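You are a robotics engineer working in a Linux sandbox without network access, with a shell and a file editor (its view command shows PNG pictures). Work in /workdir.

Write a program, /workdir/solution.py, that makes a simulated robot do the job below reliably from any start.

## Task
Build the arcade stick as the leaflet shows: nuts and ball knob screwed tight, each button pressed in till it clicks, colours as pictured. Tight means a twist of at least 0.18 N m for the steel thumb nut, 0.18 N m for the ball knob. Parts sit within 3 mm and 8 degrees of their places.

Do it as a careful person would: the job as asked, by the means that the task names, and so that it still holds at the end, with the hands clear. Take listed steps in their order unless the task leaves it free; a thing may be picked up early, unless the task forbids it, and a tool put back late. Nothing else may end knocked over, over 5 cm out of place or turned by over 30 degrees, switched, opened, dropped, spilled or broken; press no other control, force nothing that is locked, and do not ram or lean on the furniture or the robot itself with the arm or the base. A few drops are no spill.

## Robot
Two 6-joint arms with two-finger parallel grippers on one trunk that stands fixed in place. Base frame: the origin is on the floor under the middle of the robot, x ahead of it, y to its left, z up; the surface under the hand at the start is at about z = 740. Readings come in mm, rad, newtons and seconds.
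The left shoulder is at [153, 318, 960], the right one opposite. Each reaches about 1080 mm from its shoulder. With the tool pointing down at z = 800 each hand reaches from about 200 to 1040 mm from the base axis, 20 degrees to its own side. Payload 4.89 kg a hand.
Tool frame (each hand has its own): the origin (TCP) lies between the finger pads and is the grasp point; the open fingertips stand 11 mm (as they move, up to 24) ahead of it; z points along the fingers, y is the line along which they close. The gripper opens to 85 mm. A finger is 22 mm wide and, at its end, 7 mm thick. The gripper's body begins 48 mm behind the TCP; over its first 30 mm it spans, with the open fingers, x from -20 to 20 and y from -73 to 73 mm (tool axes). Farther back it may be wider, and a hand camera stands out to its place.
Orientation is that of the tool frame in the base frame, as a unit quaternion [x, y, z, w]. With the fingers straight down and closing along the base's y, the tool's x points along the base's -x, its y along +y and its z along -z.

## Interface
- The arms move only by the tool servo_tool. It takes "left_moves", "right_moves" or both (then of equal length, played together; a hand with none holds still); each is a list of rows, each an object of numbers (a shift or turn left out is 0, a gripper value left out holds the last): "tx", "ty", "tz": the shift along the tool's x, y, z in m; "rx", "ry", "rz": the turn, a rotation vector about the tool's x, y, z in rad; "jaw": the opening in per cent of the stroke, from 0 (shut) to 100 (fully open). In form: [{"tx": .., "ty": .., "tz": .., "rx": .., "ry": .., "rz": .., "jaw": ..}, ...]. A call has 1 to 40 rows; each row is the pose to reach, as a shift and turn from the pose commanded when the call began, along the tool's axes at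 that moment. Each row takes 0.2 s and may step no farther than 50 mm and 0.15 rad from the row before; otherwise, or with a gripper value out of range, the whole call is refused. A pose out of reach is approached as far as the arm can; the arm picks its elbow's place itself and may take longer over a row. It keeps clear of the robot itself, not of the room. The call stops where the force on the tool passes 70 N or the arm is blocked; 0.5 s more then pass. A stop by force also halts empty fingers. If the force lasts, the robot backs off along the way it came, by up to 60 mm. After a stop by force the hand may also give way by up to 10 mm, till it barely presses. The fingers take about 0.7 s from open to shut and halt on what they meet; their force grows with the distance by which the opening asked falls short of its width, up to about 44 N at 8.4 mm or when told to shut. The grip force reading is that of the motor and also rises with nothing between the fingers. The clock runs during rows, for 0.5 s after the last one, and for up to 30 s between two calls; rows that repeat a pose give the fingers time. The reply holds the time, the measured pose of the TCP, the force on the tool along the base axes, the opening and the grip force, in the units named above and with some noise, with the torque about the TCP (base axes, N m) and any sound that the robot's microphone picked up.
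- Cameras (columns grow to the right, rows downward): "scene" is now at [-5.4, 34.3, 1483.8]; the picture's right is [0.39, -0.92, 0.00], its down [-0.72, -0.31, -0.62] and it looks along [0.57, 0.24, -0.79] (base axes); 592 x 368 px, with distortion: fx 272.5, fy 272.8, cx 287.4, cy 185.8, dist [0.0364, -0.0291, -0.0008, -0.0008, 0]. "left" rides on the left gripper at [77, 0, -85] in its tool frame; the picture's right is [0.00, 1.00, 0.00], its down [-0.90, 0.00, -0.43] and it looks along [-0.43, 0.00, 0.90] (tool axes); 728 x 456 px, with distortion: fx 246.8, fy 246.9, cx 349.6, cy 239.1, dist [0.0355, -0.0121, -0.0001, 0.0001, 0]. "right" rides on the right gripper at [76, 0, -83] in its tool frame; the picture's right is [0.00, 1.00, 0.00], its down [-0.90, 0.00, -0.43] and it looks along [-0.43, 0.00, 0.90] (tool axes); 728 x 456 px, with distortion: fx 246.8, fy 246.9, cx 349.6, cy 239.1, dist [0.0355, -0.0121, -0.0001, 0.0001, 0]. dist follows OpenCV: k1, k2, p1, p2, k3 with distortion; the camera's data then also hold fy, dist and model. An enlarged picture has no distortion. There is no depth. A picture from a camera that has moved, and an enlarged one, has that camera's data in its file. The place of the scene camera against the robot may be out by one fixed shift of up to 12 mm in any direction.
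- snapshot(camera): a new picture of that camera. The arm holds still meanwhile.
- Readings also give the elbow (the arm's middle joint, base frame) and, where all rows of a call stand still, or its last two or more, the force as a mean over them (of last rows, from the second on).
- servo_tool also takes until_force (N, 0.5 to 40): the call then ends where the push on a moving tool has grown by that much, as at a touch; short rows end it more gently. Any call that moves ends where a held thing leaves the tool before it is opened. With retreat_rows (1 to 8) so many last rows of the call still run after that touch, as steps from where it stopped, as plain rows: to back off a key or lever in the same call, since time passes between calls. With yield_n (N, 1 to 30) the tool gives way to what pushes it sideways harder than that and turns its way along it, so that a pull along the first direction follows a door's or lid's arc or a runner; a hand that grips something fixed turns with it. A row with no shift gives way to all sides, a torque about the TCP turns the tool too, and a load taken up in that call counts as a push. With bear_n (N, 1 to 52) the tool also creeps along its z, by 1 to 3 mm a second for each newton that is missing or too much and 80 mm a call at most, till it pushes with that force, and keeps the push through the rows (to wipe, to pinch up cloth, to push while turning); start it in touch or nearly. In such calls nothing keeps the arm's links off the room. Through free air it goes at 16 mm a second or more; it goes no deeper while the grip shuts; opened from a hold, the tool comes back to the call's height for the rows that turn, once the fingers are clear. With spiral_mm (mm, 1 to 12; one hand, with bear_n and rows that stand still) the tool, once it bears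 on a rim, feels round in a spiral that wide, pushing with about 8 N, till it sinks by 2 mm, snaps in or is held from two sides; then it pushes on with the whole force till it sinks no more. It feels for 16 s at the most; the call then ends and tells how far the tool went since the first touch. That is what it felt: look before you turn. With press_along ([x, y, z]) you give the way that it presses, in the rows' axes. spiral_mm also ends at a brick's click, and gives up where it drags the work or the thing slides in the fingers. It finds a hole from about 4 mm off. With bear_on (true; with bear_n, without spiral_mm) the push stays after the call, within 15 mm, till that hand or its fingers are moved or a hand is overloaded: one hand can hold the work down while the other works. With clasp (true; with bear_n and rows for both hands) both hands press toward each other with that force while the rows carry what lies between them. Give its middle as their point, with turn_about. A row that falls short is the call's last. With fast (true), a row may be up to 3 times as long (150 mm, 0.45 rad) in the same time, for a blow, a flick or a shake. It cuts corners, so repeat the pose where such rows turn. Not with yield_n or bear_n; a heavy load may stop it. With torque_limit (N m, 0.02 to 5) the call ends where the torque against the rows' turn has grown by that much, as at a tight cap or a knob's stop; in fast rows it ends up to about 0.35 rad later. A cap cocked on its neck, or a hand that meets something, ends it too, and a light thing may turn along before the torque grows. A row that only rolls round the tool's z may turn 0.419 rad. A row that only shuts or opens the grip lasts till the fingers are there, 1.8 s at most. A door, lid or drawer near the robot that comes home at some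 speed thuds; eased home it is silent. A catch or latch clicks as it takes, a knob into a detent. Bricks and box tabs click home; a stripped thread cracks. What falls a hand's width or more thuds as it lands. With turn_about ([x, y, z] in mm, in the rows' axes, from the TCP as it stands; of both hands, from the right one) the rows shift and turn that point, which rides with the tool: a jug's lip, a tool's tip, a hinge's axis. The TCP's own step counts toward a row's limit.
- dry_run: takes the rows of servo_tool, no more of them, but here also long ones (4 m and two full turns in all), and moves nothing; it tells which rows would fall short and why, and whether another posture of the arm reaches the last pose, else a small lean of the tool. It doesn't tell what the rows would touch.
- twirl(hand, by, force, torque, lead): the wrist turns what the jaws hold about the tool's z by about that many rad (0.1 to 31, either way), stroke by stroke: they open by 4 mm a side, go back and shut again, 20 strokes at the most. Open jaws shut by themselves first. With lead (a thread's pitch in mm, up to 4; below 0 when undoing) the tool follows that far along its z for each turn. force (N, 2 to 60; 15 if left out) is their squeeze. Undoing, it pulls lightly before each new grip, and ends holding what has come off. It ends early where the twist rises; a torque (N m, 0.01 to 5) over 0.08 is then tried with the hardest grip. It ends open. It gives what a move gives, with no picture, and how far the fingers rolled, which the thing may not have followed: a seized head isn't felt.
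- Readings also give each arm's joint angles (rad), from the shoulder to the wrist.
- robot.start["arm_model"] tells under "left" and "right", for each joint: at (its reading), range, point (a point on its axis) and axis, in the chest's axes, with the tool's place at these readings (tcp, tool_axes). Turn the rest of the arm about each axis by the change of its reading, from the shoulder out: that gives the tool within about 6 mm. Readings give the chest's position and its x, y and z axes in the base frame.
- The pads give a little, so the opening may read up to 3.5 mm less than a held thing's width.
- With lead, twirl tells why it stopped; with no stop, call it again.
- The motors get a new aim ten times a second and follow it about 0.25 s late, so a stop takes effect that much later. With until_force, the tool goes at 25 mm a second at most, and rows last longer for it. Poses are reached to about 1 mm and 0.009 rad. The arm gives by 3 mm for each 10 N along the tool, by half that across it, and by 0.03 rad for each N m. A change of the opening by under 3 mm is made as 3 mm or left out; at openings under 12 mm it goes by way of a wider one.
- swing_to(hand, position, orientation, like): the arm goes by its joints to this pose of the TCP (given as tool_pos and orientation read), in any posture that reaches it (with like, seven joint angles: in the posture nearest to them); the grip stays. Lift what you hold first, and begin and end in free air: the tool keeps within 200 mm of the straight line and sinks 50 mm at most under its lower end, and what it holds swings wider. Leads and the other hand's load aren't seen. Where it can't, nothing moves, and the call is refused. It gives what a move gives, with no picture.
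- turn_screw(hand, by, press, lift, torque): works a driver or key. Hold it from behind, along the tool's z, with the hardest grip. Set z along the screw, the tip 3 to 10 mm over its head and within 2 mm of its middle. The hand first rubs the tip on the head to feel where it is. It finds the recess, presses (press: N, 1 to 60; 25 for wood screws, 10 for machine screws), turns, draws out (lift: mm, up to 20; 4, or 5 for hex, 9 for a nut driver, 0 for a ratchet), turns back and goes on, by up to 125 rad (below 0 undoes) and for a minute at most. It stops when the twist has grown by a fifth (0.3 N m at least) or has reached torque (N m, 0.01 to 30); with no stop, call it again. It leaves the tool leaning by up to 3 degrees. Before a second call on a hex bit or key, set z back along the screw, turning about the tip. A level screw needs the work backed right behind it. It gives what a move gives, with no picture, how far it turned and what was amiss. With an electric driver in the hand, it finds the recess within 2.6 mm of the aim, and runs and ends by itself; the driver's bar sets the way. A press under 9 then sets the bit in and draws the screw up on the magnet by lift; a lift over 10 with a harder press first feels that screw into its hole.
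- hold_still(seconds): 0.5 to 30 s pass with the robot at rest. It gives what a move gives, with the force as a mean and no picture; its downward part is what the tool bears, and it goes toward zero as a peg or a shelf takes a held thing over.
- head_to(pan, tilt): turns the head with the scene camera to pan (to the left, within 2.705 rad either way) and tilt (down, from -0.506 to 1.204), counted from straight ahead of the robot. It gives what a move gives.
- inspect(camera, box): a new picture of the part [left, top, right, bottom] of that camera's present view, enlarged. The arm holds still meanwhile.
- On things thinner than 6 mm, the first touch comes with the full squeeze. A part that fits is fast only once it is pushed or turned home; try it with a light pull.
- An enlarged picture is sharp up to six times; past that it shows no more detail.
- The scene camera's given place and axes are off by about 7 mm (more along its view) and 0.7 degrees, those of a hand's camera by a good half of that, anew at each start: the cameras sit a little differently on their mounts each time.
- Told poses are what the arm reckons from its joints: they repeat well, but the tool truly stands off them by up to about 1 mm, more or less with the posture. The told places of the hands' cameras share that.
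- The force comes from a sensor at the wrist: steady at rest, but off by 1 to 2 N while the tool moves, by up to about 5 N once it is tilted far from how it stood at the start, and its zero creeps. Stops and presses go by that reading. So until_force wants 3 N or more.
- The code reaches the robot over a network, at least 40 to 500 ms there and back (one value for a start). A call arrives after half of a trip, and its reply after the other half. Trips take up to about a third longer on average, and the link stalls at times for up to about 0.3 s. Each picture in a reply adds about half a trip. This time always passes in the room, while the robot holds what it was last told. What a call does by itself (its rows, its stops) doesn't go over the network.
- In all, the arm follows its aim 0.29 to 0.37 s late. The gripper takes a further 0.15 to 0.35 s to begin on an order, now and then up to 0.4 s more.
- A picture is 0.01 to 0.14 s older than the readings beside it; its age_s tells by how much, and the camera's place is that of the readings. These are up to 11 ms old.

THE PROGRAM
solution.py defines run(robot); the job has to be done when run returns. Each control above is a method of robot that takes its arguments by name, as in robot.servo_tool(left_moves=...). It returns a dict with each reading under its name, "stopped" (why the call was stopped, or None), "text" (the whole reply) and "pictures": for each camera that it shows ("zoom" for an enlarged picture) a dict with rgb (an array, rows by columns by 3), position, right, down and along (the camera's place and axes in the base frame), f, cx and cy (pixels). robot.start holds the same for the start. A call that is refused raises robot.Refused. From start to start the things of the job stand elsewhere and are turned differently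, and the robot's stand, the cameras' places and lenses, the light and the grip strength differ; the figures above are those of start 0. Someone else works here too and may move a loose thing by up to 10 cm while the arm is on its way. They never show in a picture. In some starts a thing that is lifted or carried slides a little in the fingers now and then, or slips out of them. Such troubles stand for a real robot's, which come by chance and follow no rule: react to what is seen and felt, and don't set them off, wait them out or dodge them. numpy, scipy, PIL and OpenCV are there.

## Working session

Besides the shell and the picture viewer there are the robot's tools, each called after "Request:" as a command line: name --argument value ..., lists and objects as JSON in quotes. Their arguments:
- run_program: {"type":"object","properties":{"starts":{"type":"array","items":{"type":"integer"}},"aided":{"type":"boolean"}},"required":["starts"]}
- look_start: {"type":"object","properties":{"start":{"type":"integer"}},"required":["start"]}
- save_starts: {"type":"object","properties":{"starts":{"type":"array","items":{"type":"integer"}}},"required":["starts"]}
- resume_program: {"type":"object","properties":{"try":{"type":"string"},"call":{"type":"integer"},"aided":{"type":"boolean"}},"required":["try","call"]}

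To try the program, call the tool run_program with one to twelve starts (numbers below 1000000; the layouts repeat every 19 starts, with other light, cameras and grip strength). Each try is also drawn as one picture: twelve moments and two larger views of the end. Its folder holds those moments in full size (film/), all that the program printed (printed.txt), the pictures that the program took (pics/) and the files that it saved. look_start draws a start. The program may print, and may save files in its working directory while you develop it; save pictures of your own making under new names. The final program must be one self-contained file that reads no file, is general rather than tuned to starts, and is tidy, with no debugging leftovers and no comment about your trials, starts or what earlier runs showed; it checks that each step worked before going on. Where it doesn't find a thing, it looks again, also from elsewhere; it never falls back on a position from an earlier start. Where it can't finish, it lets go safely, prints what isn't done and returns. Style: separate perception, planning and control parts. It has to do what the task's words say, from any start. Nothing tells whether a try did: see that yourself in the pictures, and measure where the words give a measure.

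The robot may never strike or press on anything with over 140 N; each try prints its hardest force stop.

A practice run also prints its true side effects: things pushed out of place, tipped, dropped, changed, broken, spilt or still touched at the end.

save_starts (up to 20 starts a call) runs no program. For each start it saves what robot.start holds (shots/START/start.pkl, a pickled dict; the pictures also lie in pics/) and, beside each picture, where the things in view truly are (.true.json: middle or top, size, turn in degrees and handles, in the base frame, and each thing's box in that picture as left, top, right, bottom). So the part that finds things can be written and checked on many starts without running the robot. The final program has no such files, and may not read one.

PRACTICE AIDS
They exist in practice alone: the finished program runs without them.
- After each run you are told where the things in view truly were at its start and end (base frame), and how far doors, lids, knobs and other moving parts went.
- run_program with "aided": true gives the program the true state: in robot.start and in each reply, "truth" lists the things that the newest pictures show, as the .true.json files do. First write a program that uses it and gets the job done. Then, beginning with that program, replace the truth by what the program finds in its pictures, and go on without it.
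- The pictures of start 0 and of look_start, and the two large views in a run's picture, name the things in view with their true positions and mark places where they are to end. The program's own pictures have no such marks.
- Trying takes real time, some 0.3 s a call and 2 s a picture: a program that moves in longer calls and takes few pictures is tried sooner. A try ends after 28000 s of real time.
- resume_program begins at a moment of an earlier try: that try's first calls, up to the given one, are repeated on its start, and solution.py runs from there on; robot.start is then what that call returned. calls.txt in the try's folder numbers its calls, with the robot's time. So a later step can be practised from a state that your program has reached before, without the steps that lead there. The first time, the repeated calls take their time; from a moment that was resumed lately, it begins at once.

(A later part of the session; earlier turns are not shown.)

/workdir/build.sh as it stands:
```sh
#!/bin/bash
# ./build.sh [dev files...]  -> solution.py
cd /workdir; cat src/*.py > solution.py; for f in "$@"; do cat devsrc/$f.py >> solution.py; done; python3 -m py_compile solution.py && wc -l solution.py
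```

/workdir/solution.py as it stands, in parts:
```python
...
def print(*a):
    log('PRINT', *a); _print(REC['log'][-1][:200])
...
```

```bash
cd /workdir && cat src/40_arm.py; sed -n 1,260p src/50_job.py
```

```text
# ======================================================================================================================
# Control: moving one arm and taking pictures with its camera
# ======================================================================================================================

STROKE, SQUEEZE, PITCH = 85.0, 5.0, 1.0


class Arm:
    """One arm, with its latest readings."""

    def __init__(self, robot, side):
        self.robot, self.side, self.clicks, self.bumps = robot, side, 0, 0
        self.note(robot.start)
        picture = robot.start["pictures"][side]
        self.mount, self.fix = inverse(self.tool) @ told_camera(picture), np.eye(4)
        self.focal, self.centre = float(picture["f"]), np.array([picture["cx"], picture["cy"]], float)
        self.picture_size = np.array(picture["rgb"].shape[1::-1])

    def call(self, control, **arguments):
        try:
            return getattr(self.robot, control)(**arguments)
        except self.robot.Refused as refusal:
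            raise Trouble(f"the robot refused: {refusal}") from refusal

    def note(self, reply):
        position, orientation, opening = (reply[f"{self.side}_{name}"] for name in ("tool_pos", "orientation", "grip_width"))
        self.tool, self.opening = pose(position, Rotation.from_quat(orientation).as_matrix()), float(opening)
        self.clock, self.stopped = float(reply["clock"]), reply["stopped"] or ""
        self.clicks += any(line.startswith("heard") and "snap" in line for line in reply["text"].splitlines())
        self.bumps += "passed its limit" in self.stopped or "was blocked" in self.stopped

    def servo(self, rows, **options):
        self.note(self.call("servo_tool", **{f"{self.side}_moves": rows}, **options))

    def row(self, goal):
        step = inverse(self.tool) @ goal
        return dict(zip(("tx", "ty", "tz", "rx", "ry", "rz"), map(float, [*step[:3, 3] / 1000, *rotvec_of(step)])))

    def follow(self, poses, opening=None):
        """Moves the tool through closely spaced poses in free air."""
        while poses:
            count = next((i for i, goal in enumerate(poses) if i == 40 or norm(rotvec_of(inverse(self.tool) @ goal)) > 2), len(poses))
            rows = [self.row(goal) for goal in poses[:count]]
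            if opening is not None:
                rows[0]["jaw"] = 100 * opening / STROKE
            self.servo(rows)
            if self.stopped or not self.is_at(poses[count - 1], 12):
                raise Trouble(self.stopped or "the hand did not get where it was sent")
            poses = poses[count:] and leg(self.tool, poses[count]) + poses[count + 1:]

    def is_at(self, goal, tolerance):
        step = inverse(self.tool) @ goal
        return norm(step[:3, 3]) < tolerance and norm(rotvec_of(step)) < 0.006 + tolerance / 200

    def move(self, goal, tolerance=3.0, opening=None):
        """A straight move through free air, repeated for what is left till the tool is there."""
        for _ in range(3):
            self.follow(leg(self.tool, goal), opening)
            if self.is_at(goal, tolerance):
                return
        if not self.is_at(goal, max(tolerance, 2.0)):
            raise Trouble("the hand did not get where it was sent")

    def feel(self, goal, force, step=4.0):
        """A short, slow and straight move that ends at a touch. Tells how far from the goal it ended."""
        distance = norm(goal[:3, 3] - self.tool[:3, 3])
        self.servo([self.row(stop) for stop in leg(self.tool, goal, step=max(step, distance / 39))], until_force=force)
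        return float(norm(goal[:3, 3] - self.tool[:3, 3]))

    def set_opening(self, opening):
        self.servo([{"jaw": 100 * float(np.clip(opening, 0, STROKE)) / STROKE}])

    def closes_on(self, width, widest=0.0):
        """Shuts the fingers on something, and tells whether it has that width, or else one up to the widest."""
        self.set_opening(width - SQUEEZE)
        return not self.stopped and width - SQUEEZE / 2 < self.opening < max(width, widest) + SQUEEZE / 2

    def bear(self, force, direction, **options):
        """Pushes with a steady force for a moment."""
        self.servo([{"tz": 0.0}] * 10, bear_n=force, press_along=list(map(float, direction @ self.tool[:3, :3])), **options)

    def ease_off(self):
        """Takes back a hard push, under which the arm has sprung away from the pose it was told."""
        self.servo([{"tz": -0.015}, {"tz": -0.03}])

    def twirl(self, radians, torque):
        """Screws the part between the fingers down its thread. Tells how far it should have gone, and whether the twist reached that torque."""
        reply = self.call("twirl", hand=self.side, by=radians, torque=torque, lead=PITCH)
        self.note(reply)
        if "hold nothing" in self.stopped:
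            raise Trouble("the fingers found nothing to turn")
        return PITCH * abs(float(reply["fingers rolled"])) / (2 * np.pi), "rose to the torque" in self.stopped

    def picture(self, centre, half_height):
        """An undistorted picture of that part of the camera's view."""
        half = np.minimum(max(half_height, self.picture_size[1] / 12) * self.picture_size / self.picture_size[1], self.picture_size / 2)
        centre = np.clip(centre, half, self.picture_size - half)
        box = [int(round(edge)) for edge in (*(centre - half), *(centre + half))]
        return View(self.call("inspect", camera=self.side, box=box)["pictures"]["zoom"], self.mount, self.fix, self.opening)

    def whole_view(self):
        return self.picture(self.picture_size / 2, self.picture_size[1] / 2)

    def wide_view(self):
        """All that the camera sees above the fingers."""
        half_height = (self.centre[1] + 20) / 2
        return self.picture(np.array([self.centre[0], half_height]), half_height)

    def close_view(self, point, radius):
        local = apply(inverse(self.tool @ self.mount @ self.fix), point)
        return self.picture(self.centre + self.focal * local[:2] / local[2], self.focal * radius / local[2])


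# ======================================================================================================================
# Control: getting about, taking parts and putting them down
# ======================================================================================================================

class Hand:
    """An arm in the room, and the part that it holds."""

    OPEN = 60.0

    def __init__(self, arm, planner):
        self.arm, self.planner, self.room = arm, planner, planner.room
        self.load = self.hold = None

    def carried(self):
        return Thing(self.load.kind, self.arm.tool @ self.load.frame)

    def has_lost_load(self):
        return self.load is not None and self.arm.opening < self.hold.width - SQUEEZE + 1.3

    def check_load(self):
        if self.has_lost_load():
            raise Trouble("it has left the fingers")

    def travel(self, goal, opening=None, tolerance=3.0):
        """Goes to a pose in free air, around what is in the way."""
        try:
            self.arm.follow(self.planner.route(self.arm.tool, goal, max(opening or 0, self.arm.opening), self.load), opening)
            if not self.arm.is_at(goal, tolerance):
                self.arm.move(goal, tolerance)
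        except Trouble:
            self.check_load()
            self.planner.misses.append(goal)
            raise
        self.check_load()

    def take(self, thing, grip):
        """Goes down from the approach pose, grips the part and lifts it over the other parts."""
        arm, room = self.arm, self.room
        self.travel(along(grip.tool, -APPROACH), grip.opening, 1.0)
        try:
            if arm.feel(grip.tool, 5) > 3:
                raise Trouble("the fingers met something on their way to it")
            if np.ptp(thing.hull[:, 2]) < 7 and self.planner.clearance([grip.tool], grip.hold.width, ignore=thing)[0] < 4:
                self.feel_for_ground(grip)
            if not arm.closes_on(grip.hold.width, 0 if grip.hold.endwise else thing.kind.holds[0].width):
                raise Trouble("the fingers did not close on it as they should")
            load = gripped(thing, arm.tool, grip.hold)
            if room.on_panel(thing.middle) and arm.feel(shifted(arm.tool, 24 * room.case[:3, 2]), 15) > 3:
                raise Trouble("it does not come off the panel")
        except Trouble:
            self.planner.misses.append(grip.tool)
            arm.set_opening(grip.opening)
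            raise
        self.load, self.hold = load, grip.hold
        room.loose.remove(thing)
        arm.move(shifted(arm.tool, UP * max(BOARD_Z + CASE.height + 2 - self.carried().hull[:, 2].min(), 25)), 5)
        self.check_load()

    def feel_for_ground(self, grip):
        """Sets the fingertips down beside a flat part, so that they do not ride up over its rim as they shut."""
        self.arm.set_opening(min(grip.opening, grip.hold.width + 5))
        self.arm.feel(along(grip.tool, 3), 3, step=1.0)

    def release(self, spare):
        """Opens the fingers, and gives the part as it was let go."""
        thing, self.load = self.carried(), None
        self.arm.set_opening(self.hold.width + spare)
        return thing

    def back_off(self, distance=APPROACH):
        self.arm.move(along(self.arm.tool, -distance), 5)

    def stand_by(self):
        """Leaves the table to the other hand."""
        self.travel(self.planner.kinematics.rest, self.OPEN, 10)

    def put_down(self, tilt):
        """Lays the held part on a free spot of the table: at that tilt if it can, or else as it is held."""
        for tilt, least in ((tilt, Room.GROUND_GIVE), (tilt, -2), (self.carried().tilt / DEG, -4)):
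            tools = list(islice(self.planner.put_poses(self.arm.tool, self.load, self.hold, tilt, least=least), 16 if tilt > 30 else 1))
            if tools:
                break
        else:
            raise Trouble("there is no room to put it down")
        tool = next((tool for tool in tools if self.planner.is_handy(tool, self.load)), tools[0])
        self.travel(shifted(tool, 45 * UP))
        if self.arm.feel(shifted(tool, 5 * UP), 4) < 2:
            self.arm.feel(shifted(tool, -4 * UP), 3, step=1.0)
        self.check_load()
        self.room.loose.append(self.release(14))
        self.back_off()

    def free_up(self):
        """Gets the hand clear and empty, whatever it was doing. If it has lost its part, tells where."""
        lost_at = None
        for _ in range(4):
            if self.has_lost_load():
                lost_at = self.release(RELEASE).middle
            with suppress(Trouble):
                if self.planner.clearance([self.arm.tool], self.arm.opening, self.load, margin=-1)[0] < 15:
                    way_out = -self.arm.tool[:3, 2] if self.load is None else UP
                    self.arm.feel(shifted(self.arm.tool, APPROACH * way_out), 20)
                if self.load is not None:
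                    self.put_down(0)
                return lost_at
        raise Lost("the hand cannot be freed")


# ======================================================================================================================
# The job: finding out how things stand
# ======================================================================================================================

class Scout:
    """Takes the hand's camera about and keeps the knowledge of the room up to date."""

    NEAR_BOARD, WHOLE_MAT = ((-200, -500), (200, 480)), ((-380, -570), (350, 560))
    MOST_SECONDS, MOST_BUMPS = 3300, 3

    def __init__(self, hand):
        self.hand, self.arm, self.planner, self.room = hand, hand.arm, hand.planner, hand.room
        self.failures = []

    def screened(self, view):
        view.screens = [self.room.screen()]
        return view

    def look(self, target, distance, sight=UP, yaw=None):
        if self.arm.clock > self.MOST_SECONDS or self.arm.bumps >= self.MOST_BUMPS:
            raise Lost("too much has gone wrong to go on")
        self.hand.travel(self.planner.viewpoint(self.arm.tool, target, distance, sight, yaw), None if self.hand.load else Hand.OPEN, 10)
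        return self.screened(self.arm.wide_view())

    def get_acquainted(self, first_view):
        """Measures the camera's place on the hand, the case, the board and the leaflet, and maps the parts."""
        arm, room, views, mounts = self.arm, self.room, [], []
        for yaw, tilt, distance in ((-110, 25, 220), (-60, 0, 280), (-20, 35, 200), (30, 0, 190), (70, 30, 240), (130, 10, 220)):
            with suppress(Trouble):
                views.append(self.look(room.case[:3, 3], distance, heading(yaw * DEG + np.pi, tilt * DEG), yaw * DEG))
                views[-1].screens = []
                mounts.append(inverse(arm.tool) @ views[-1].told)
        arm.fix, room.case = calibrate(views, room.case)
        arm.mount = pose(np.mean(mounts, 0)[:3, 3], Rotation.from_matrix(np.array(mounts)[:, :3, :3]).mean().as_matrix())
        for view in [first_view] + views:
            self.screened(view).camera = view.told @ arm.fix
        room.board = refine_board([first_view] + views, room.board)
        room.leaflet = room.board @ pose(Room.LEAFLET_FOOT)
        leaflet = find_leaflet([first_view, self.look(apply(room.board, [200, 0, 120]), 330, heading(np.pi, 0.9), 0)], room.leaflet)
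        if leaflet is not None:
            room.leaflet, room.leaflet_doubt = leaflet, np.array([2.0, 2.0])
        self.survey(*self.NEAR_BOARD)

    def survey(self, low, high, sight=UP):
        """Maps the parts on a stretch of the table, given from the middle of the board."""
        room = self.room
        x, y = np.meshgrid(np.arange(low[0], high[0] + 1, 20), np.arange(low[1], high[1] + 1, 20))
        cells = apply(room.board, np.stack([x.ravel(), y.ravel(), 0 * x.ravel()], 1))
        cells[:, 2] = room.ground(cells) + 12
        cells = cells[(CASE.distance(apply(inverse(room.case), cells)) > 12) & (room.leaflet_distance(cells) > 8)]
        while len(cells):
            patch = cells[(abs(cells - cells[0]) < (210, 290, 50)).all(1)]
            target = patch[np.argmin(norm(patch - patch.mean(0)))]
            done = norm(cells - target) < 50
            with suppress(Trouble):
                view = self.look(target, 310, sight, yaw=0)
                room.loose = Finder(view, room).revised(room.loose)
                done |= (unit(view.eye - cells)[:, 2] > 0.7) & view.shows(cells, 40)
            cells = cells[~done]

    def survey_around(self, point):
        middle = self.room.on_board(point)[:2]
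        self.survey(np.maximum(middle - 160, self.WHOLE_MAT[0]), np.minimum(middle + 160, self.WHOLE_MAT[1]))

    def survey_panel(self, kind, sight=UP):
        """Maps the parts of this kind that lie on the panel."""
        for x in (-70, 70):
            with suppress(Trouble):
                view = self.look_at_panel((x, 0, 0), sight)
                self.room.loose = PanelFinder(view, self.room, kind).revised(self.room.loose)

    def finder(self, view, thing):
        return PanelFinder(view, self.room, thing.kind) if self.room.on_panel(thing.middle) else Finder(view, self.room)

    def examine(self, rough, sight):
        """Has a close look at a thing and what lies around it. Gives the picture's finder and the new sightings."""
        if rough.kind is BALL and rough.tilt > 30 * DEG:
            sight = unit(0.9 * sight - rough.frame[:3, 2])
        finder = self.finder(self.look(rough.middle, 270 if rough.kind is LEVER else 220, sight), rough)
        known, rough.trust = self.room.loose, 0.0
        self.room.loose = finder.revised(known, near=rough.middle, within=120)
        return finder, [thing for thing in self.room.loose if thing not in known]

    def find_hole(self, ball, first_view):
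        """Looks at a ball from all round, since a hole that faces sideways does not show from above."""
        for yaw in (60, 180, 300):
            if ball.tilt < DEG:
                with suppress(Trouble):
                    view = self.look(ball.middle, 190, heading(yaw * DEG, 50 * DEG))
                    frame = fit(BALL.shape, ball.frame, [first_view, view], (4, 2, 1), (3, 3, 3), (1e-3, 1e-3, 1e-3))
                    if support_of(BALL.shape, frame, [view], 0.7) > 0.4:
                        ball.frame = with_hole(frame, [view])

    def is_doubtful(self, thing):
        needed = sum(place.kind is thing.kind for place in LEAFLET) - sum(place.kind is thing.kind for place in self.room.fitted)
        return thing.kind is not STAND and (thing.trust < 0.5 or sum(other.kind is thing.kind for other in self.room.loose) > needed)

    def failures_at(self, thing):
        return sum(norm(thing.middle - point) < 30 for point in self.failures)

    def awkwardness(self, thing, kind):
        """The order to look at things in: the handiest of this kind first, and then those most likely to have been mistaken."""
        effort = 2 * self.failures_at(thing) + norm(thing.middle - self.arm.tool[:3, 3]) / 1000
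        if thing.kind is not kind:
            return effort + 10 + 3 * thing.trust
        return effort - 5 * self.room.on_panel(thing.middle) + (thing.tilt > 10 * DEG) - thing.trust

    def locate(self, kind):
        """Finds a part of this kind, looking ever wider and from other sides. Gives it with the finder of its close picture."""
        def slant(turns):
            return heading(np.pi + 2.3 * turns, min(20 + 2 * turns, 30) * DEG * (turns > 0))

        for round_, area in enumerate((None, None) + (self.NEAR_BOARD, self.WHOLE_MAT) * 3):
            examined = []
            if area is not None:
                self.survey_panel(kind, slant(round_))
                self.survey(*area, slant((round_ != 3) * round_))
            for _ in range(6):
                candidates = [thing for thing in self.room.loose if (thing.kind is kind or self.is_doubtful(thing))
                              and all(norm(thing.middle - point) > 15 for point in examined)]
                if not candidates:
                    break
                rough = min(candidates, key=lambda thing: self.awkwardness(thing, kind))
                examined.append(rough.middle)
                with suppress(Trouble):
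                    finder, sightings = self.examine(rough, slant(round_ + self.failures_at(rough)))
                    for thing in sightings:
                        if thing.kind is kind and norm(thing.middle - rough.middle) < 30:
                            if kind is BALL:
                                self.find_hole(thing, finder.view)
                            return thing, finder
        raise Lost(f"no {kind.name} was found")

    def second_look(self, thing, finder):
        """Checks a part from where the hand is now, and puts the result in the map.

        A part that has been found on the same spot time and again needs no more proof than that something shows there.
        """
        room = self.room
        second = self.finder(self.screened(self.arm.close_view(thing.middle, 85 if thing.kind is LEVER else 60)), thing)
        seen = confirm(thing, [finder, second])
        if seen is None and (self.failures_at(thing) < 3 or second.shows_nothing_at(thing)):
            raise Trouble("it is not as it was seen")
        seen = seen or thing
        seen.frame = shifted(seen.frame, UP * np.clip(-room.ground_distance(seen.hull).min(), 0, 2))
        room.loose[room.loose.index(thing)] = seen
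        if seen.kind is not thing.kind:
            raise Trouble(f"what looked like it is a {seen.kind.name}")
        return seen

    def masked(self, view, but=None):
        """The picture without what the held part and the fitted parts cover."""
```

```bash
cd /workdir && sed -n 260,540p src/50_job.py
```

```text
        """The picture without what the held part and the fitted parts cover."""
        view, load = copy.copy(view), self.hand.load
        solids = [(place.kind.shape, self.room.case @ place.frame) for place in self.room.fitted if place.kind is not but]
        for shape, frame in solids + ([(load.kind.shape, view.tool @ load.frame)] if load else []):
            view.blind = view.blind | view.covered_by(shape, frame, 1.5)
        return view

    def track_case(self, view):
        """Brings the case's pose up to date, and tells whether the picture shows it where it was."""
        views = [self.masked(view)]
        views[0].screens = []
        case = fit(CASE, self.room.case, views, (4, 2.5, 1.5, 1, 0.7), (2, 2, 1), (0.005, 0.005, 0.01), self.room.case[:3, :3])
        if support_of(CASE, case, views) < 0.45:
            return False
        self.room.case = case
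        return True

    def find_case_again(self):
        for distance, yaw in ((400, 0), (420, 90), (420, -90)):
            with suppress(Trouble):
                self.look(self.room.case[:3, 3], distance, yaw=yaw * DEG)
                view = self.arm.whole_view()
                self.room.case = next(case for case in (find_case(view), self.room.case) if case is not None)
                if self.track_case(view):
                    return
        raise Lost("the case is not to be found")

    def look_at_panel(self, point, sight=UP):
        """A picture of the panel around a point given in its frame."""
        for _ in range(2):
            view = self.look(apply(self.room.case, point), 220, sight)
            if self.track_case(view):
                return self.screened(view)
            self.find_case_again()
        raise Trouble("the panel was not seen")

    def lever_spot(self, view):
        """Where a picture shows the fitted lever on the panel, or None."""
        case, views = self.room.case, [self.masked(view, LEVER)]
        frame = fit(LEVER.shape, case @ LEAFLET[0].frame, views, (2, 1.2, 0.7, 0.5), (0.6, 0.6, 0.1), (0.002, 0.002, 0.02), case[:3, :3])
        return (inverse(case) @ frame)[:2, 3] if support_of(LEVER.shape, frame, views) > 0.3 else None

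    def sees_in_place(self, place):
        """Whether a part sits in its place, fast or not, as seen from where the hand is or else from two other sides."""
        middle = apply(self.room.case @ place.frame, place.kind.shape.middle)
        if norm(middle - self.arm.tool[:3, 3]) < 90 and sits(place, self.room.case, self.screened(self.arm.close_view(middle, 75))):
            return True
        for yaw in (120, 240):
            with suppress(Trouble):
                view = self.look_at_panel(place.frame[:3, 3], heading(yaw * DEG, 25 * DEG))
                if sits(place, self.room.case, view):
                    return True
        return False


# ======================================================================================================================
# The job: building the stick
# ======================================================================================================================

class Builder:
    """Fits the parts one by one with the scout's hand. The other hand helps out with parts that lie on its side of the table."""

    HOVER, TORQUE, TRIES, HELPER_SIDE = 35.0, 0.3, 10, 150.0

    def __init__(self, scout, helper):
        self.scout, self.helper = scout, helper
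        self.hand, self.arm, self.planner, self.room = scout.hand, scout.arm, scout.planner, scout.room

    def add(self, place):
        """Fetches a part, sets it in its place and makes it fast. When a step goes wrong, it takes stock and goes on from there."""
        clicks, aimed = self.arm.clicks, None
        for _ in range(self.TRIES):
            try:
                if aimed is None:
                    self.fetch(place)
                    aimed = self.set_in(place)
                else:
                    self.hand.travel(along(self.planner.around(self.arm.tool, aimed), -APPROACH))
                if place.kind in BUTTONS:
                    self.press_home(aimed, clicks)
                elif place.kind in THREADED:
                    self.screw_tight(aimed)
                elif not self.scout.sees_in_place(aimed):
                    raise Trouble("it is not in its place")
                self.room.fitted.append(place)
                return
            except Trouble as trouble:
                print(f"{place.kind.name}: {trouble}")
                aimed = self.take_stock(place, aimed)
        raise Lost(f"the {place.kind.name} could not be fitted")

    def take_stock(self, place, aimed):
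        """Frees the hand and looks for a part that it has let go of. Gives the place if the part sits there, or else None."""
        room, scout = self.room, self.scout
        lost_at = self.hand.free_up()
        if lost_at is None and aimed is None:
            return None
        lost_at = apply(room.case, place.frame[:3, 3]) if lost_at is None else lost_at
        if CASE.distance(apply(inverse(room.case), lost_at)) < 120:
            if scout.sees_in_place(aimed or place):
                return aimed or place
            scout.survey_panel(place.kind)
        scout.survey_around(lost_at)
        return None

    def fetch(self, place):
        """Ends with a part in the fingers that can go in that place. One that lies badly is set upright first."""
        for _ in range(5):
            thing, finder = self.scout.locate(place.kind)
            self.scout.failures.append(thing.middle)
            try:
                grip = self.planner.pick(self.arm.tool, thing, place)
            except Trouble:
                if thing.middle[1] > self.HELPER_SIDE or self.scout.failures_at(thing) < 2:
                    raise
                self.have_brought(thing)
                continue
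            self.hand.travel(along(grip.tool, -APPROACH), grip.opening)
            thing = self.scout.second_look(thing, finder)
            grip = self.planner.pick(self.arm.tool, thing, place)
            self.hand.take(thing, grip)
            self.scout.failures.pop()
            if thing.kind is WASHER and abs(thing.frame[2, 3] - BOARD_Z - STAND_TOP) < 5:
                self.room.loose.append(Thing(STAND, shifted(thing.frame, -STAND_TOP * UP), trust=1.0))
            if grip.put_tilt is None:
                return
            self.hand.put_down(grip.put_tilt)
        raise Trouble("it does not stay upright")

    def have_brought(self, thing):
        """Lets the other hand move a part that this one cannot take."""
        helper = self.helper
        grip = helper.planner.pick_to_move(helper.arm.tool, thing)
        self.hand.stand_by()
        try:
            helper.take(thing, grip)
            helper.put_down(grip.put_tilt)
        finally:
            helper.free_up()
            helper.stand_by()

    def foot(self, tool):
        """Where the held part's foot is, in the panel's frame, with the tool in that pose."""
        return (inverse(self.room.case) @ tool @ self.hand.load.frame)[:3, 3]

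    def seat(self, place, height=None, keep_yaw=True):
        """The tool pose that has the held part over its place: with its foot at that height, or else as deep as it can go."""
        tool = self.planner.seat(self.arm.tool, self.hand.load, self.hand.hold, place, keep_yaw)
        if tool is None:
            raise Trouble("it cannot be set in as it is held")
        return tool if height is None else shifted(tool, self.room.case[:3, 2] * (height - self.foot(tool)[2]))

    def aim(self, place):
        """Hovers over the place and measures both it and the held part from there. Gives the place as it truly is."""
        hand, scout = self.hand, self.scout
        for _ in range(3):
            hand.travel(self.seat(place, place.entry + self.HOVER, False))
            hand.load = fit_in_fingers(hand.load, self.arm.close_view(hand.carried().middle, 1.3 * place.kind.shape.radius + 15))
            view = self.arm.wide_view()
            if scout.track_case(view):
                spot = scout.lever_spot(view) if place.kind in (SLEEVE, WASHER, BALL) else None
                return place if spot is None else replace(place, x=spot[0], y=spot[1])
            scout.find_case_again()
        raise Trouble("its place was not seen")

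    def set_in(self, place):
        """Lowers the held part into its place and lets go. Gives the place as it truly is."""
        arm, hand = self.arm, self.hand
        lowest = place.z + (2 if place.kind in THREADED else -4)
        for _ in range(2):
            aimed = self.aim(place)
            goal, normal = self.seat(aimed), self.room.case[:3, 2]
            arm.move(shifted(goal, normal * (place.entry + 4 - self.foot(goal)[2])), 0.3)
            arm.feel(goal, 10, step=1.5)
            hand.check_load()
            if self.foot(arm.tool)[2] > place.caught:
                arm.bear(10, -normal, spiral_mm=4)
                hand.check_load()
            x, y, height = self.foot(arm.tool)
            if lowest < height < place.caught and np.hypot(x - aimed.x, y - aimed.y) < 5.5:
                hand.release(RELEASE)
                hand.back_off(35)
                return aimed
            arm.feel(shifted(arm.tool, normal * (place.entry + 20 - height)), 20)
            hand.check_load()
        raise Trouble("it did not go into its place")

    def in_line(self, place, height):
        """The tool pose on the axis of a place, turned as the tool is now, with the TCP at that height over the panel."""
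        rotation = turn(swing(self.arm.tool[:3, 2], -self.room.case[:3, 2])) @ self.arm.tool[:3, :3]
        return pose(apply(self.room.case, (place.x, place.y, height)), rotation)

    def touch(self, place, expected):
        """Feels with the shut fingertips for the top of a part that stands about so far over its seat. Tells how far it truly does."""
        arm, top = self.arm, place.z + place.kind.shape.height + fingertip(0)
        arm.move(self.in_line(place, top + expected + 14))
        arm.set_opening(0)
        if arm.feel(self.in_line(place, top + expected + 4), 4, step=3) < 1.5:
            arm.feel(self.in_line(place, top - 4), 4, step=1)
        height = apply(inverse(self.room.case), arm.tool[:3, 3])[2] - top
        if height < -2.5:
            raise Trouble("it is not in its place")
        return height

    def press_home(self, place, clicks):
        """Presses a button in till one more click than so many has been heard."""
        self.touch(place, 2)
        for force in (25, 35, 44, 52):
            if self.arm.clicks == clicks:
                self.arm.bear(force, -self.room.case[:3, 2])
        self.arm.ease_off()
        self.hand.back_off(20)
        if self.arm.clicks == clicks:
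            raise Trouble("it did not click")

    def screw_tight(self, place):
        """Turns a nut or the ball down its thread till it sits on its seat and takes the torque."""
        arm, hold = self.arm, place.kind.holds[0]
        left = self.touch(place, 7)
        for _ in range(6):
            if arm.opening < hold.width:
                self.hand.back_off(8)
                arm.set_opening(hold.width + 12)
            arm.move(self.in_line(place, place.z + left + hold.height - hold.depth + 1 + fingertip(hold.width)), 0.4)
            gone, tight = arm.twirl(31, self.TORQUE)
            if tight:
                there = arm.closes_on(hold.width)
                arm.set_opening(hold.width + 12)
                if not there:
                    raise Trouble("it is not on its thread")
            left = self.touch(place, 1) if tight else max(left - gone, 0.5)
            if tight and left < 2.5:
                self.hand.back_off(35)
                return
        raise Trouble("it does not get tight")


def get_ready(robot):
    """Takes the right arm out of the way and lets the left one get to know the room. Gives the builder."""
    left, right = (Kinematics(robot.start["arm_model"][side], np.array(robot.start["chest position"])) for side in ("left", "right"))
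    arm, other_arm = Arm(robot, "left"), Arm(robot, "right")
    other_arm.move(right.rest, 10)
    for x, y in ((390, 80), (300, 80), (480, 80), (390, 200), (390, -40)):
        try:
            arm.move(shifted(arm.tool, UP * max(left.shoulder[2] + 100 - arm.tool[2, 3], 0)), 10)
            arm.move(pose(left.shoulder + [x, y, 260], DOWN), 10, STROKE)
            view = arm.whole_view()
            case = find_case(view)
            board = None if case is None else find_board(view, case)
            if board is not None:
                room = Room(board, case)
                scout = Scout(Hand(arm, Planner(left, room)))
                scout.get_acquainted(view)
                return Builder(scout, Hand(other_arm, Planner(right, room)))
        except Trouble as trouble:
            print(f"getting ready: {trouble}")
    raise Lost("the case and the board were not found")


def leave(hand):
    """Ends with the hand empty and well clear of the work."""
    with suppress(Trouble, Lost):
        hand.free_up()
        hand.travel(shifted(hand.arm.tool, UP * max(hand.room.case[2, 3] + 170 - hand.arm.tool[2, 3], 0)), Hand.OPEN, 10)


def run(robot):
    builder, todo = None, list(LEAFLET)
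    try:
        builder = get_ready(robot)
        while todo:
            builder.add(todo[0])
            todo.pop(0)
    except (Trouble, Lost) as reason:
        print(f"Stopped, since {reason}.")
    if builder is not None:
        leave(builder.hand)
    print("Not fitted: " + ", ".join(place.kind.name for place in todo) if todo else "The arcade stick is built.")
```

```bash
cd /workdir && for s in 1003 1004 31 46; do echo == $s; wc -l runs/021_start$s/log.txt; grep -v "^$" runs/021_start$s/printed.txt | head -20; done; grep -n -i "trouble\|lost\|stopped" runs/021_start1004/log.txt | head -30
```

```text
== 1003
354 runs/021_start1003/log.txt
[118 s c61 p21] PRINT white button: FORCED
[120 s c63 p22] PRINT white button: FORCED
[284 s c146 p34] PRINT blue button: it is not as it was seen
[287 s c148 p35] PRINT blue button: FORCED
[328 s c174 p40] PRINT red button: FORCED
[331 s c176 p41] PRINT red button: FORCED
[415 s c218 p47] PRINT yellow button: FORCED
[419 s c220 p48] PRINT yellow button: FORCED
[510 s c264 p54] PRINT green button: FORCED
[514 s c266 p55] PRINT green button: FORCED
[928 s c469 p80] PRINT end 11
== 1004
356 runs/021_start1004/log.txt
[121 s c63 p22] PRINT white button: FORCED
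[124 s c65 p23] PRINT white button: FORCED
[173 s c85 p26] PRINT white button: it is not as it was seen
[182 s c89 p28] PRINT white button: FORCED
[395 s c196 p43] PRINT red button: FORCED
[397 s c198 p44] PRINT red button: FORCED
[574 s c279 p55] PRINT green button: FORCED
[577 s c281 p56] PRINT green button: FORCED
[749 s c362 p67] PRINT yellow button: FORCED
[875 s c425 p77] PRINT blue button: FORCED
[956 s c466 p82] PRINT end 11
== 31
314 runs/021_start31/log.txt
[126 s c62 p20] PRINT white button: FORCED
[129 s c64 p21] PRINT white button: FORCED
[288 s c146 p32] PRINT blue button: FORCED
[291 s c148 p33] PRINT blue button: FORCED
[401 s c211 p43] PRINT yellow button: FORCED
[440 s c237 p48] PRINT green button: FORCED
[442 s c239 p49] PRINT green button: FORCED
[783 s c421 p73] PRINT end 11
== 46
346 runs/021_start46/log.txt
[77 s c35 p16] PRINT white button: FORCED
[81 s c37 p17] PRINT white button: FORCED
[307 s c146 p32] PRINT blue button: FORCED
[430 s c213 p43] PRINT yellow button: FORCED
[433 s c215 p44] PRINT yellow button: FORCED
[523 s c257 p50] PRINT green button: FORCED
[781 s c380 p67] PRINT red button: FORCED
[943 s c461 p77] PRINT end 11
16:[113 s c58 p21] feel ([600.2 282.1 824.9] 4) {'step': 1} -> 5.78 at [599.8 281.8 830.7] F[-0.3, 0.2, 1.2] w0.0 stopped in row 9 (left hand): the force on the tool changed by as much as was asked; the c  
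38:[159 s c78 p24] feel ([ 569.7 -147.3  773.9] 3) {'step': 1.0} -> 4.12 at [ 570.2 -148.   777.9] F[-0.2, -0.1, 0.4] w27.2 stopped in row 9 (right hand): the force on the tool changed by as much as was asked; the   
45:[173 s c85 p26] second_look (<white button [ 569.7 -147.1  754.6] t0 s0.82 tr0.82> .) RAISED Trouble('it is not as it was seen')
62:[212 s c101 p29] feel ([ 549.7 -147.3  774.5] 3) {'step': 1.0} -> 3.85 at [ 549.2 -147.6  778.3] F[0.1, 0.0, 0.3] w27.2 stopped in row 8 (right hand): the force on the tool changed by as much as was asked; the   
73:[256 s c117 p30] feel ([529.6  32.9 774.2] 3) {'step': 1.0} -> 4.34 at [529.9  33.1 778.5] F[0.0, -0.2, 0.6] w27.2 stopped in row 8 (right hand): the force on the tool changed by as much as was asked; the   
90:[299 s c141 p34] feel ([560.1 291.4 823.4] 4) {'step': 1} -> 5.95 at [559.8 291.6 829.3] F[0.2, 0.4, -0.7] w0.0 stopped in row 9 (left hand): the force on the tool changed by as much as was asked; the c  
109:[346 s c166 p38] feel ([520.3 300.9 822.2] 4) {'step': 1} -> 3.40 at [520.4 301.  825.6] F[-0.3, 0.2, 0.9] w0.0 stopped in row 10 (left hand): the force on the tool changed by as much as was asked; the   
127:[383 s c190 p42] feel ([654.4 332.7 826.7] 4) {'step': 1} -> 5.99 at [654.2 333.  832.7] F[0.4, 0.0, 0.3] w0.0 stopped in row 8 (left hand): the force on the tool changed by as much as was asked; the c  
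150:[432 s c210 p45] feel ([ 544.1 -152.8  772.3] 3) {'step': 1.0} -> 3.90 at [ 544.  -152.4  776.2] F[-0.3, -0.1, -1.7] w33.1 stopped in row 9 (right hand): the force on the tool changed by as much as was asked; the   
161:[469 s c223 p46] feel ([528.5  51.  773.8] 3) {'step': 1.0} -> 3.97 at [528.4  51.6 777.7] F[-0.1, 0.1, 0.3] w33.1 stopped in row 9 (right hand): the force on the tool changed by as much as was asked; the   
178:[513 s c247 p50] feel ([612.  330.3 825.4] 4) {'step': 1} -> 5.58 at [611.9 330.7 831. ] F[0.0, 1.0, -0.3] w0.0 stopped in row 6 (left hand): the force on the tool changed by as much as was asked; the c  
196:[563 s c273 p54] feel ([571.9 339.9 824. ] 4) {'step': 1} -> 5.73 at [572.  340.  829.7] F[0.2, 0.5, -0.2] w0.0 stopped in row 8 (left hand): the force on the tool changed by as much as was asked; the c  
219:[608 s c293 p57] feel ([528.8  49.8 773.2] 3) {'step': 1.0} -> 4.05 at [529.   50.  777.2] F[-0.3, 0.0, 0.2] w32.8 stopped in row 8 (right hand): the force on the tool changed by as much as was asked; the   
236:[658 s c318 p61] feel ([533.4 355.1 822.6] 4) {'step': 1} -> 3.69 at [532.6 354.8 826.2] F[-0.1, 0.8, 0.6] w0.0 stopped in row 10 (left hand): the force on the tool changed by as much as was asked; the   
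248:[691 s c332 p62] feel ([570.6  -7.  773.8] 3) {'step': 1.0} -> 4.20 at [570.7  -6.6 778. ] F[-0.3, 0.5, 0.5] w33.1 stopped in row 8 (right hand): the force on the tool changed by as much as was asked; the   
265:[737 s c356 p66] feel ([668.7 376.7 827.4] 4) {'step': 1} -> 5.87 at [668.7 376.1 833.2] F[0.1, 1.1, -1.2] w0.0 stopped in row 9 (left hand): the force on the tool changed by as much as was asked; the c  
283:[779 s c373 p68] feel ([569.7  -7.4 773.2] 3) {'step': 1.0} -> 4.19 at [570.5  -6.9 777.3] F[-0.4, 0.4, 0.7] w32.8 stopped in row 9 (right hand): the force on the tool changed by as much as was asked; the   
300:[824 s c397 p72] feel ([626.3 374.7 826. ] 4) {'step': 1} -> 5.63 at [626.3 374.6 831.6] F[-0.5, 1.1, -1.1] w0.0 stopped in row 8 (left hand): the force on the tool changed by as much as was asked; the c  
318:[866 s c420 p76] feel ([586.7 384.  824.1] 4) {'step': 1} -> 6.10 at [586.1 384.  830.2] F[0.2, 0.8, -0.6] w0.0 stopped in row 7 (left hand): the force on the tool changed by as much as was asked; the c  
335:[904 s c437 p78] feel ([ 590.  -146.8  774.3] 3) {'step': 1.0} -> 4.18 at [ 590.4 -146.8  778.5] F[0.0, 0.0, 0.9] w33.1 stopped in row 8 (right hand): the force on the tool changed by as much as was asked; the   
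352:[949 s c462 p82] feel ([548.3 399.1 822.8] 4) {'step': 1} -> 4.53 at [547.9 399.3 827.3] F[0.0, 0.0, 1.1] w0.0 stopped in row 9 (left hand): the force on the tool changed by as much as was asked; the c  
```

```bash
cd /workdir && cat tmp/p6.py | head -60; (time python3 tmp/p6.py examine tmp/p6_ctx8.pkl) 2>&1 | tail -25
```

```text
"""regression of Finder on recorded real-use views (runs with truth). usage: p6.py TAG(examine|survey) out.pkl [run globs]"""
import os,sys; os.environ['OPENBLAS_NUM_THREADS']='1'; sys.path.insert(0,'/workdir')
from dev import *
cv2.setNumThreads(1)
from multiprocessing import Pool
from collections import Counter
TAG=sys.argv[1]
def feats(F,x):
    v=F.view; cov=v.covered_by(x.kind.shape,x.frame); around=v.covered_by(x.kind.shape,x.frame,12)&~v.covered_by(x.kind.shape,x.frame,3)
    ring=v.covered_by(x.kind.shape,x.frame,8)&~v.covered_by(x.kind.shape,x.frame,2)
    sc=v.pixel_size(x.middle)
    return dict(contrast=float(np.median(F.light[cov])/np.median(F.light[around])),ring=float(F.within(ring).sum()/max(ring.sum(),1)/sc),inner=float(F.within(cov).sum()/cov.sum()/sc))
def job(n):
    r=Run(n); out=[]; C=Counter(); S=[]
    for i in r.called(TAG):
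        m=r.meta[i]
        if 'find_hole' in m['caller'] or 'survey_panel' in m['caller']: continue
        v=r.view(i); room=r.room(i); v.screens=[room.screen()]
        truth=[t for t in m['truth'] if t['name'] in KN and not room.on_panel(np.array(t['centre'],float))]
        t0=time.time(); F=Finder(v,room); T=F.parts(); C['time']+=time.time()-t0; C['views']+=1
        def bad(why,c):
            im=overlay(v,[(t.kind.shape,t.frame) for t in T]); p=v.project(np.array(c,float)); k=int((85 if 'lever' in why else 42)/v.pixel_size(np.array(c,float)))
            cr=lambda im:cv2.resize(cv2.getRectSubPix(im,(2*k,2*k),tuple(map(float,p))),(190,190),interpolation=cv2.INTER_CUBIC)
            out.append(label(label(np.hstack([cr(overlay(v,[])),cr(im)]),f'{n[1:3]}_{n[9:]}/{i}',s=0.5),why,(4,182),0.45))
        for t in truth:
            c=np.array(t['centre'],float); k=KN[t['name']]
            ring=c+circle(k.shape.radius+2,[0,0,0],12)[0]
            if not v.shows(np.vstack([ring+UP*12,ring-UP*5]),8).all() or unit(v.eye-c)[2]<0.7: continue
            C['n']+=1; hit=[x for x in T if norm(x.middle-c)<(18 if x.kind is not LEVER else 30)]
            if not hit: C['miss']+=1; bad(f"miss {t['name'][:12]} {t['tilt']}",c); continue
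            x=hit[0]; d=x.middle-c
            if x.kind is UNKNOWN: C['unk']+=1; bad(f"unk {t['name'][:12]} {t['tilt']}",c)
            elif x.kind is not k: C['kind']+=1; bad(f"{t['name'][:10]} as {x.kind.name[:8]} {x.score:.2f} {x.tilt/DEG:.0f}",c)
            elif k is not BALL and ((abs(x.tilt/DEG-t['tilt'])>12) or (k is not LEVER and norm(d)>5)): C['pose']+=1; bad(f"{t['name'][:10]} tilt {x.tilt/DEG:.0f}/{t['tilt']} d{norm(d):.0f} s{x.score:.2f}",c)
            else: C['ok']+=1; S.append((True,k.name,x.tilt/DEG,x.score,x.evidence,feats(F,x)))
        for x in T:
            if not any(norm(x.middle-t['centre'])<(25 if x.kind is not UNKNOWN else 35) for t in m['truth']) and v.shows(x.middle[None],30)[0] and not (x.kind is WHITE and x.score>0.52 and len(m['truth'])==16):
                C['false'+('u' if x.kind is UNKNOWN else '')]+=1
                if x.kind is not UNKNOWN: bad(f'false {x.kind.name[:8]} {x.score:.2f} {x.tilt/DEG:.0f}',x.middle); S.append((False,x.kind.name,x.tilt/DEG,x.score,x.evidence,feats(F,x)))
    return out,C,S
names=[os.path.basename(d) for g in (sys.argv[3:] or ['01[34]_*']) for d in sorted(glob.glob('/workdir/runs/'+g))]
with Pool(2) as p: R=p.map(job,names,1)
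print({k:round(x) for k,x in sum((c for _,c,_ in R),Counter()).items()})
ims=[im for o,_,_ in R for im in o]; pickle.dump((ims,[s for _,_,S in R for s in S]),open(sys.argv[2],'wb'))
ims=ims[:45]
while len(ims)%5: ims.append(ims[0]*0)
cv2.imwrite('/workdir/tmp/a.png',np.vstack([np.hstack(ims[i:i+5]) for i in range(0,len(ims),5)])[...,::-1])
{'time': 256, 'views': 545, 'n': 740, 'ok': 728, 'false': 10, 'pose': 6, 'falseu': 2, 'miss': 4, 'unk': 2}

real	2m15.447s
user	4m20.361s
sys	0m3.158s
```

```bash
cd /workdir && ./build.sh && python3 - <<'E'
import ast,re,collections
src=open('solution.py').read(); t=ast.parse(src)
names=collections.Counter(re.findall(r'[A-Za-z_][A-Za-z_0-9]*',src))
for n in ast.walk(t):
    if isinstance(n,(ast.FunctionDef,ast.ClassDef)) and names[n.name]<2: print('unused def',n.name)
    if isinstance(n,ast.Name) and isinstance(n.ctx,ast.Store) and names[n.id]<2: print('unused var',n.id,n.lineno)
    if isinstance(n,ast.alias) and names[(n.asname or n.name).split('.')[0]]<2: print('unused import',n.name)
# unused locals
for f in ast.walk(t):
    if isinstance(f,ast.FunctionDef):
        st={n.id for n in ast.walk(f) if isinstance(n,ast.Name) and isinstance(n.ctx,ast.Store)}|{a.arg for a in f.args.args}
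        ld={n.id for n in ast.walk(f) if isinstance(n,ast.Name) and isinstance(n.ctx,ast.Load)}
        u=st-ld-{'_','self'}
        if u: print('unused local',f.name,u)
print(max(len(l) for l in src.splitlines()))
print(re.findall(r'open\(|pickle|truth|imwrite|TODO|start \d|trial',src))
E
cp -r src tmp/src_ctx8a
```

```text
2164 solution.py
unused def run
unused local outline {'eye'}
unused local grounds {'reach'}
157
[]
```

```bash
cd /workdir && grep -n "def outline\|def grounds" -A6 solution.py | head -70
```

```text
195:    def outline(self, eye):
196-        points, tangents = joined([self.edges] + self.flanks(eye))
197-        seen = ~self.hides(points, eye)
198-        return points[seen], tangents[seen]
199-
200-
201-class Ball(Turned):
--
213:    def outline(self, eye):
214-        depth = self.radius ** 2 / norm(eye - self.middle)
215-        points, tangents = circle(np.sqrt(self.radius ** 2 - depth ** 2), [0, 0, depth], 64)
216-        rotation = turn(swing(UP, unit(eye - self.middle)))
217-        points, tangents = points @ rotation.T + self.middle, tangents @ rotation.T
218-        round_part = points[:, 2] > 0
219-        curves = [(points[round_part], tangents[round_part])]
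--
249:    def outline(self, eye):
250-        shaft_points, shaft_tangents = self.shaft.outline(eye - self.top)
251-        from_aside = unit(eye - self.top)[2] < 0.6
252-        points, tangents = joined([self.edges, (shaft_points + self.top, shaft_tangents)] + [self.box_edges] * bool(from_aside))
253-        seen = ~np.any([behind_box(points, eye, low + 0.1, high - 0.1) for low, high in (self.plate, self.box)], 0)
254-        return points[seen], tangents[seen]
255-
--
271:    def outline(self, eye):
272-        return self.edges
273-
274-
275-class Board(Slab):
276-    """A slab whose sides show as well."""
277-
278:    def outline(self, eye):
279-        points, tangents = self.edges
280-        foot = points - UP * self.height
281-        seen = (np.cross(tangents, UP) * (eye - foot)).sum(1) > 0.25 * norm(eye - foot)
282-        return joined([self.edges, (foot[seen], tangents[seen])])
283-
284-
--
847:    def grounds(self, kind, pixel, reach):
848-        """The heights at which a part seen at this pixel may stand."""
849-        edge = box_distance(self.room.on_board(self.view.on_level(pixel, BOARD_Z + 10))[:2], *BOARD.box[:, :2])
850-        levels = [BOARD_Z] * bool(edge < reach + 12) + [TABLE_Z] * bool(edge > -reach - 12)
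851-        return levels + [BOARD_Z + STAND_TOP] * (kind is WASHER and BOARD_Z in levels)
852-
853-    def judge(self, kind, frame):
--
1022:    def grounds(self, kind, pixel, reach):
1023-        point = apply(inverse(self.room.case), self.view.on_level(pixel, self.LEVEL))
1024-        return [apply(self.room.case, [*point[:2], z])[2] for z in ((2, -7, -18) if kind in BUTTONS + (LEVER,) else (2, -6))]
1025-
1026-    def rests(self, thing):
1027-        return self.room.on_panel(thing.middle) and apply(inverse(self.room.case), thing.hull)[:, 2].min() < 12
1028-
```

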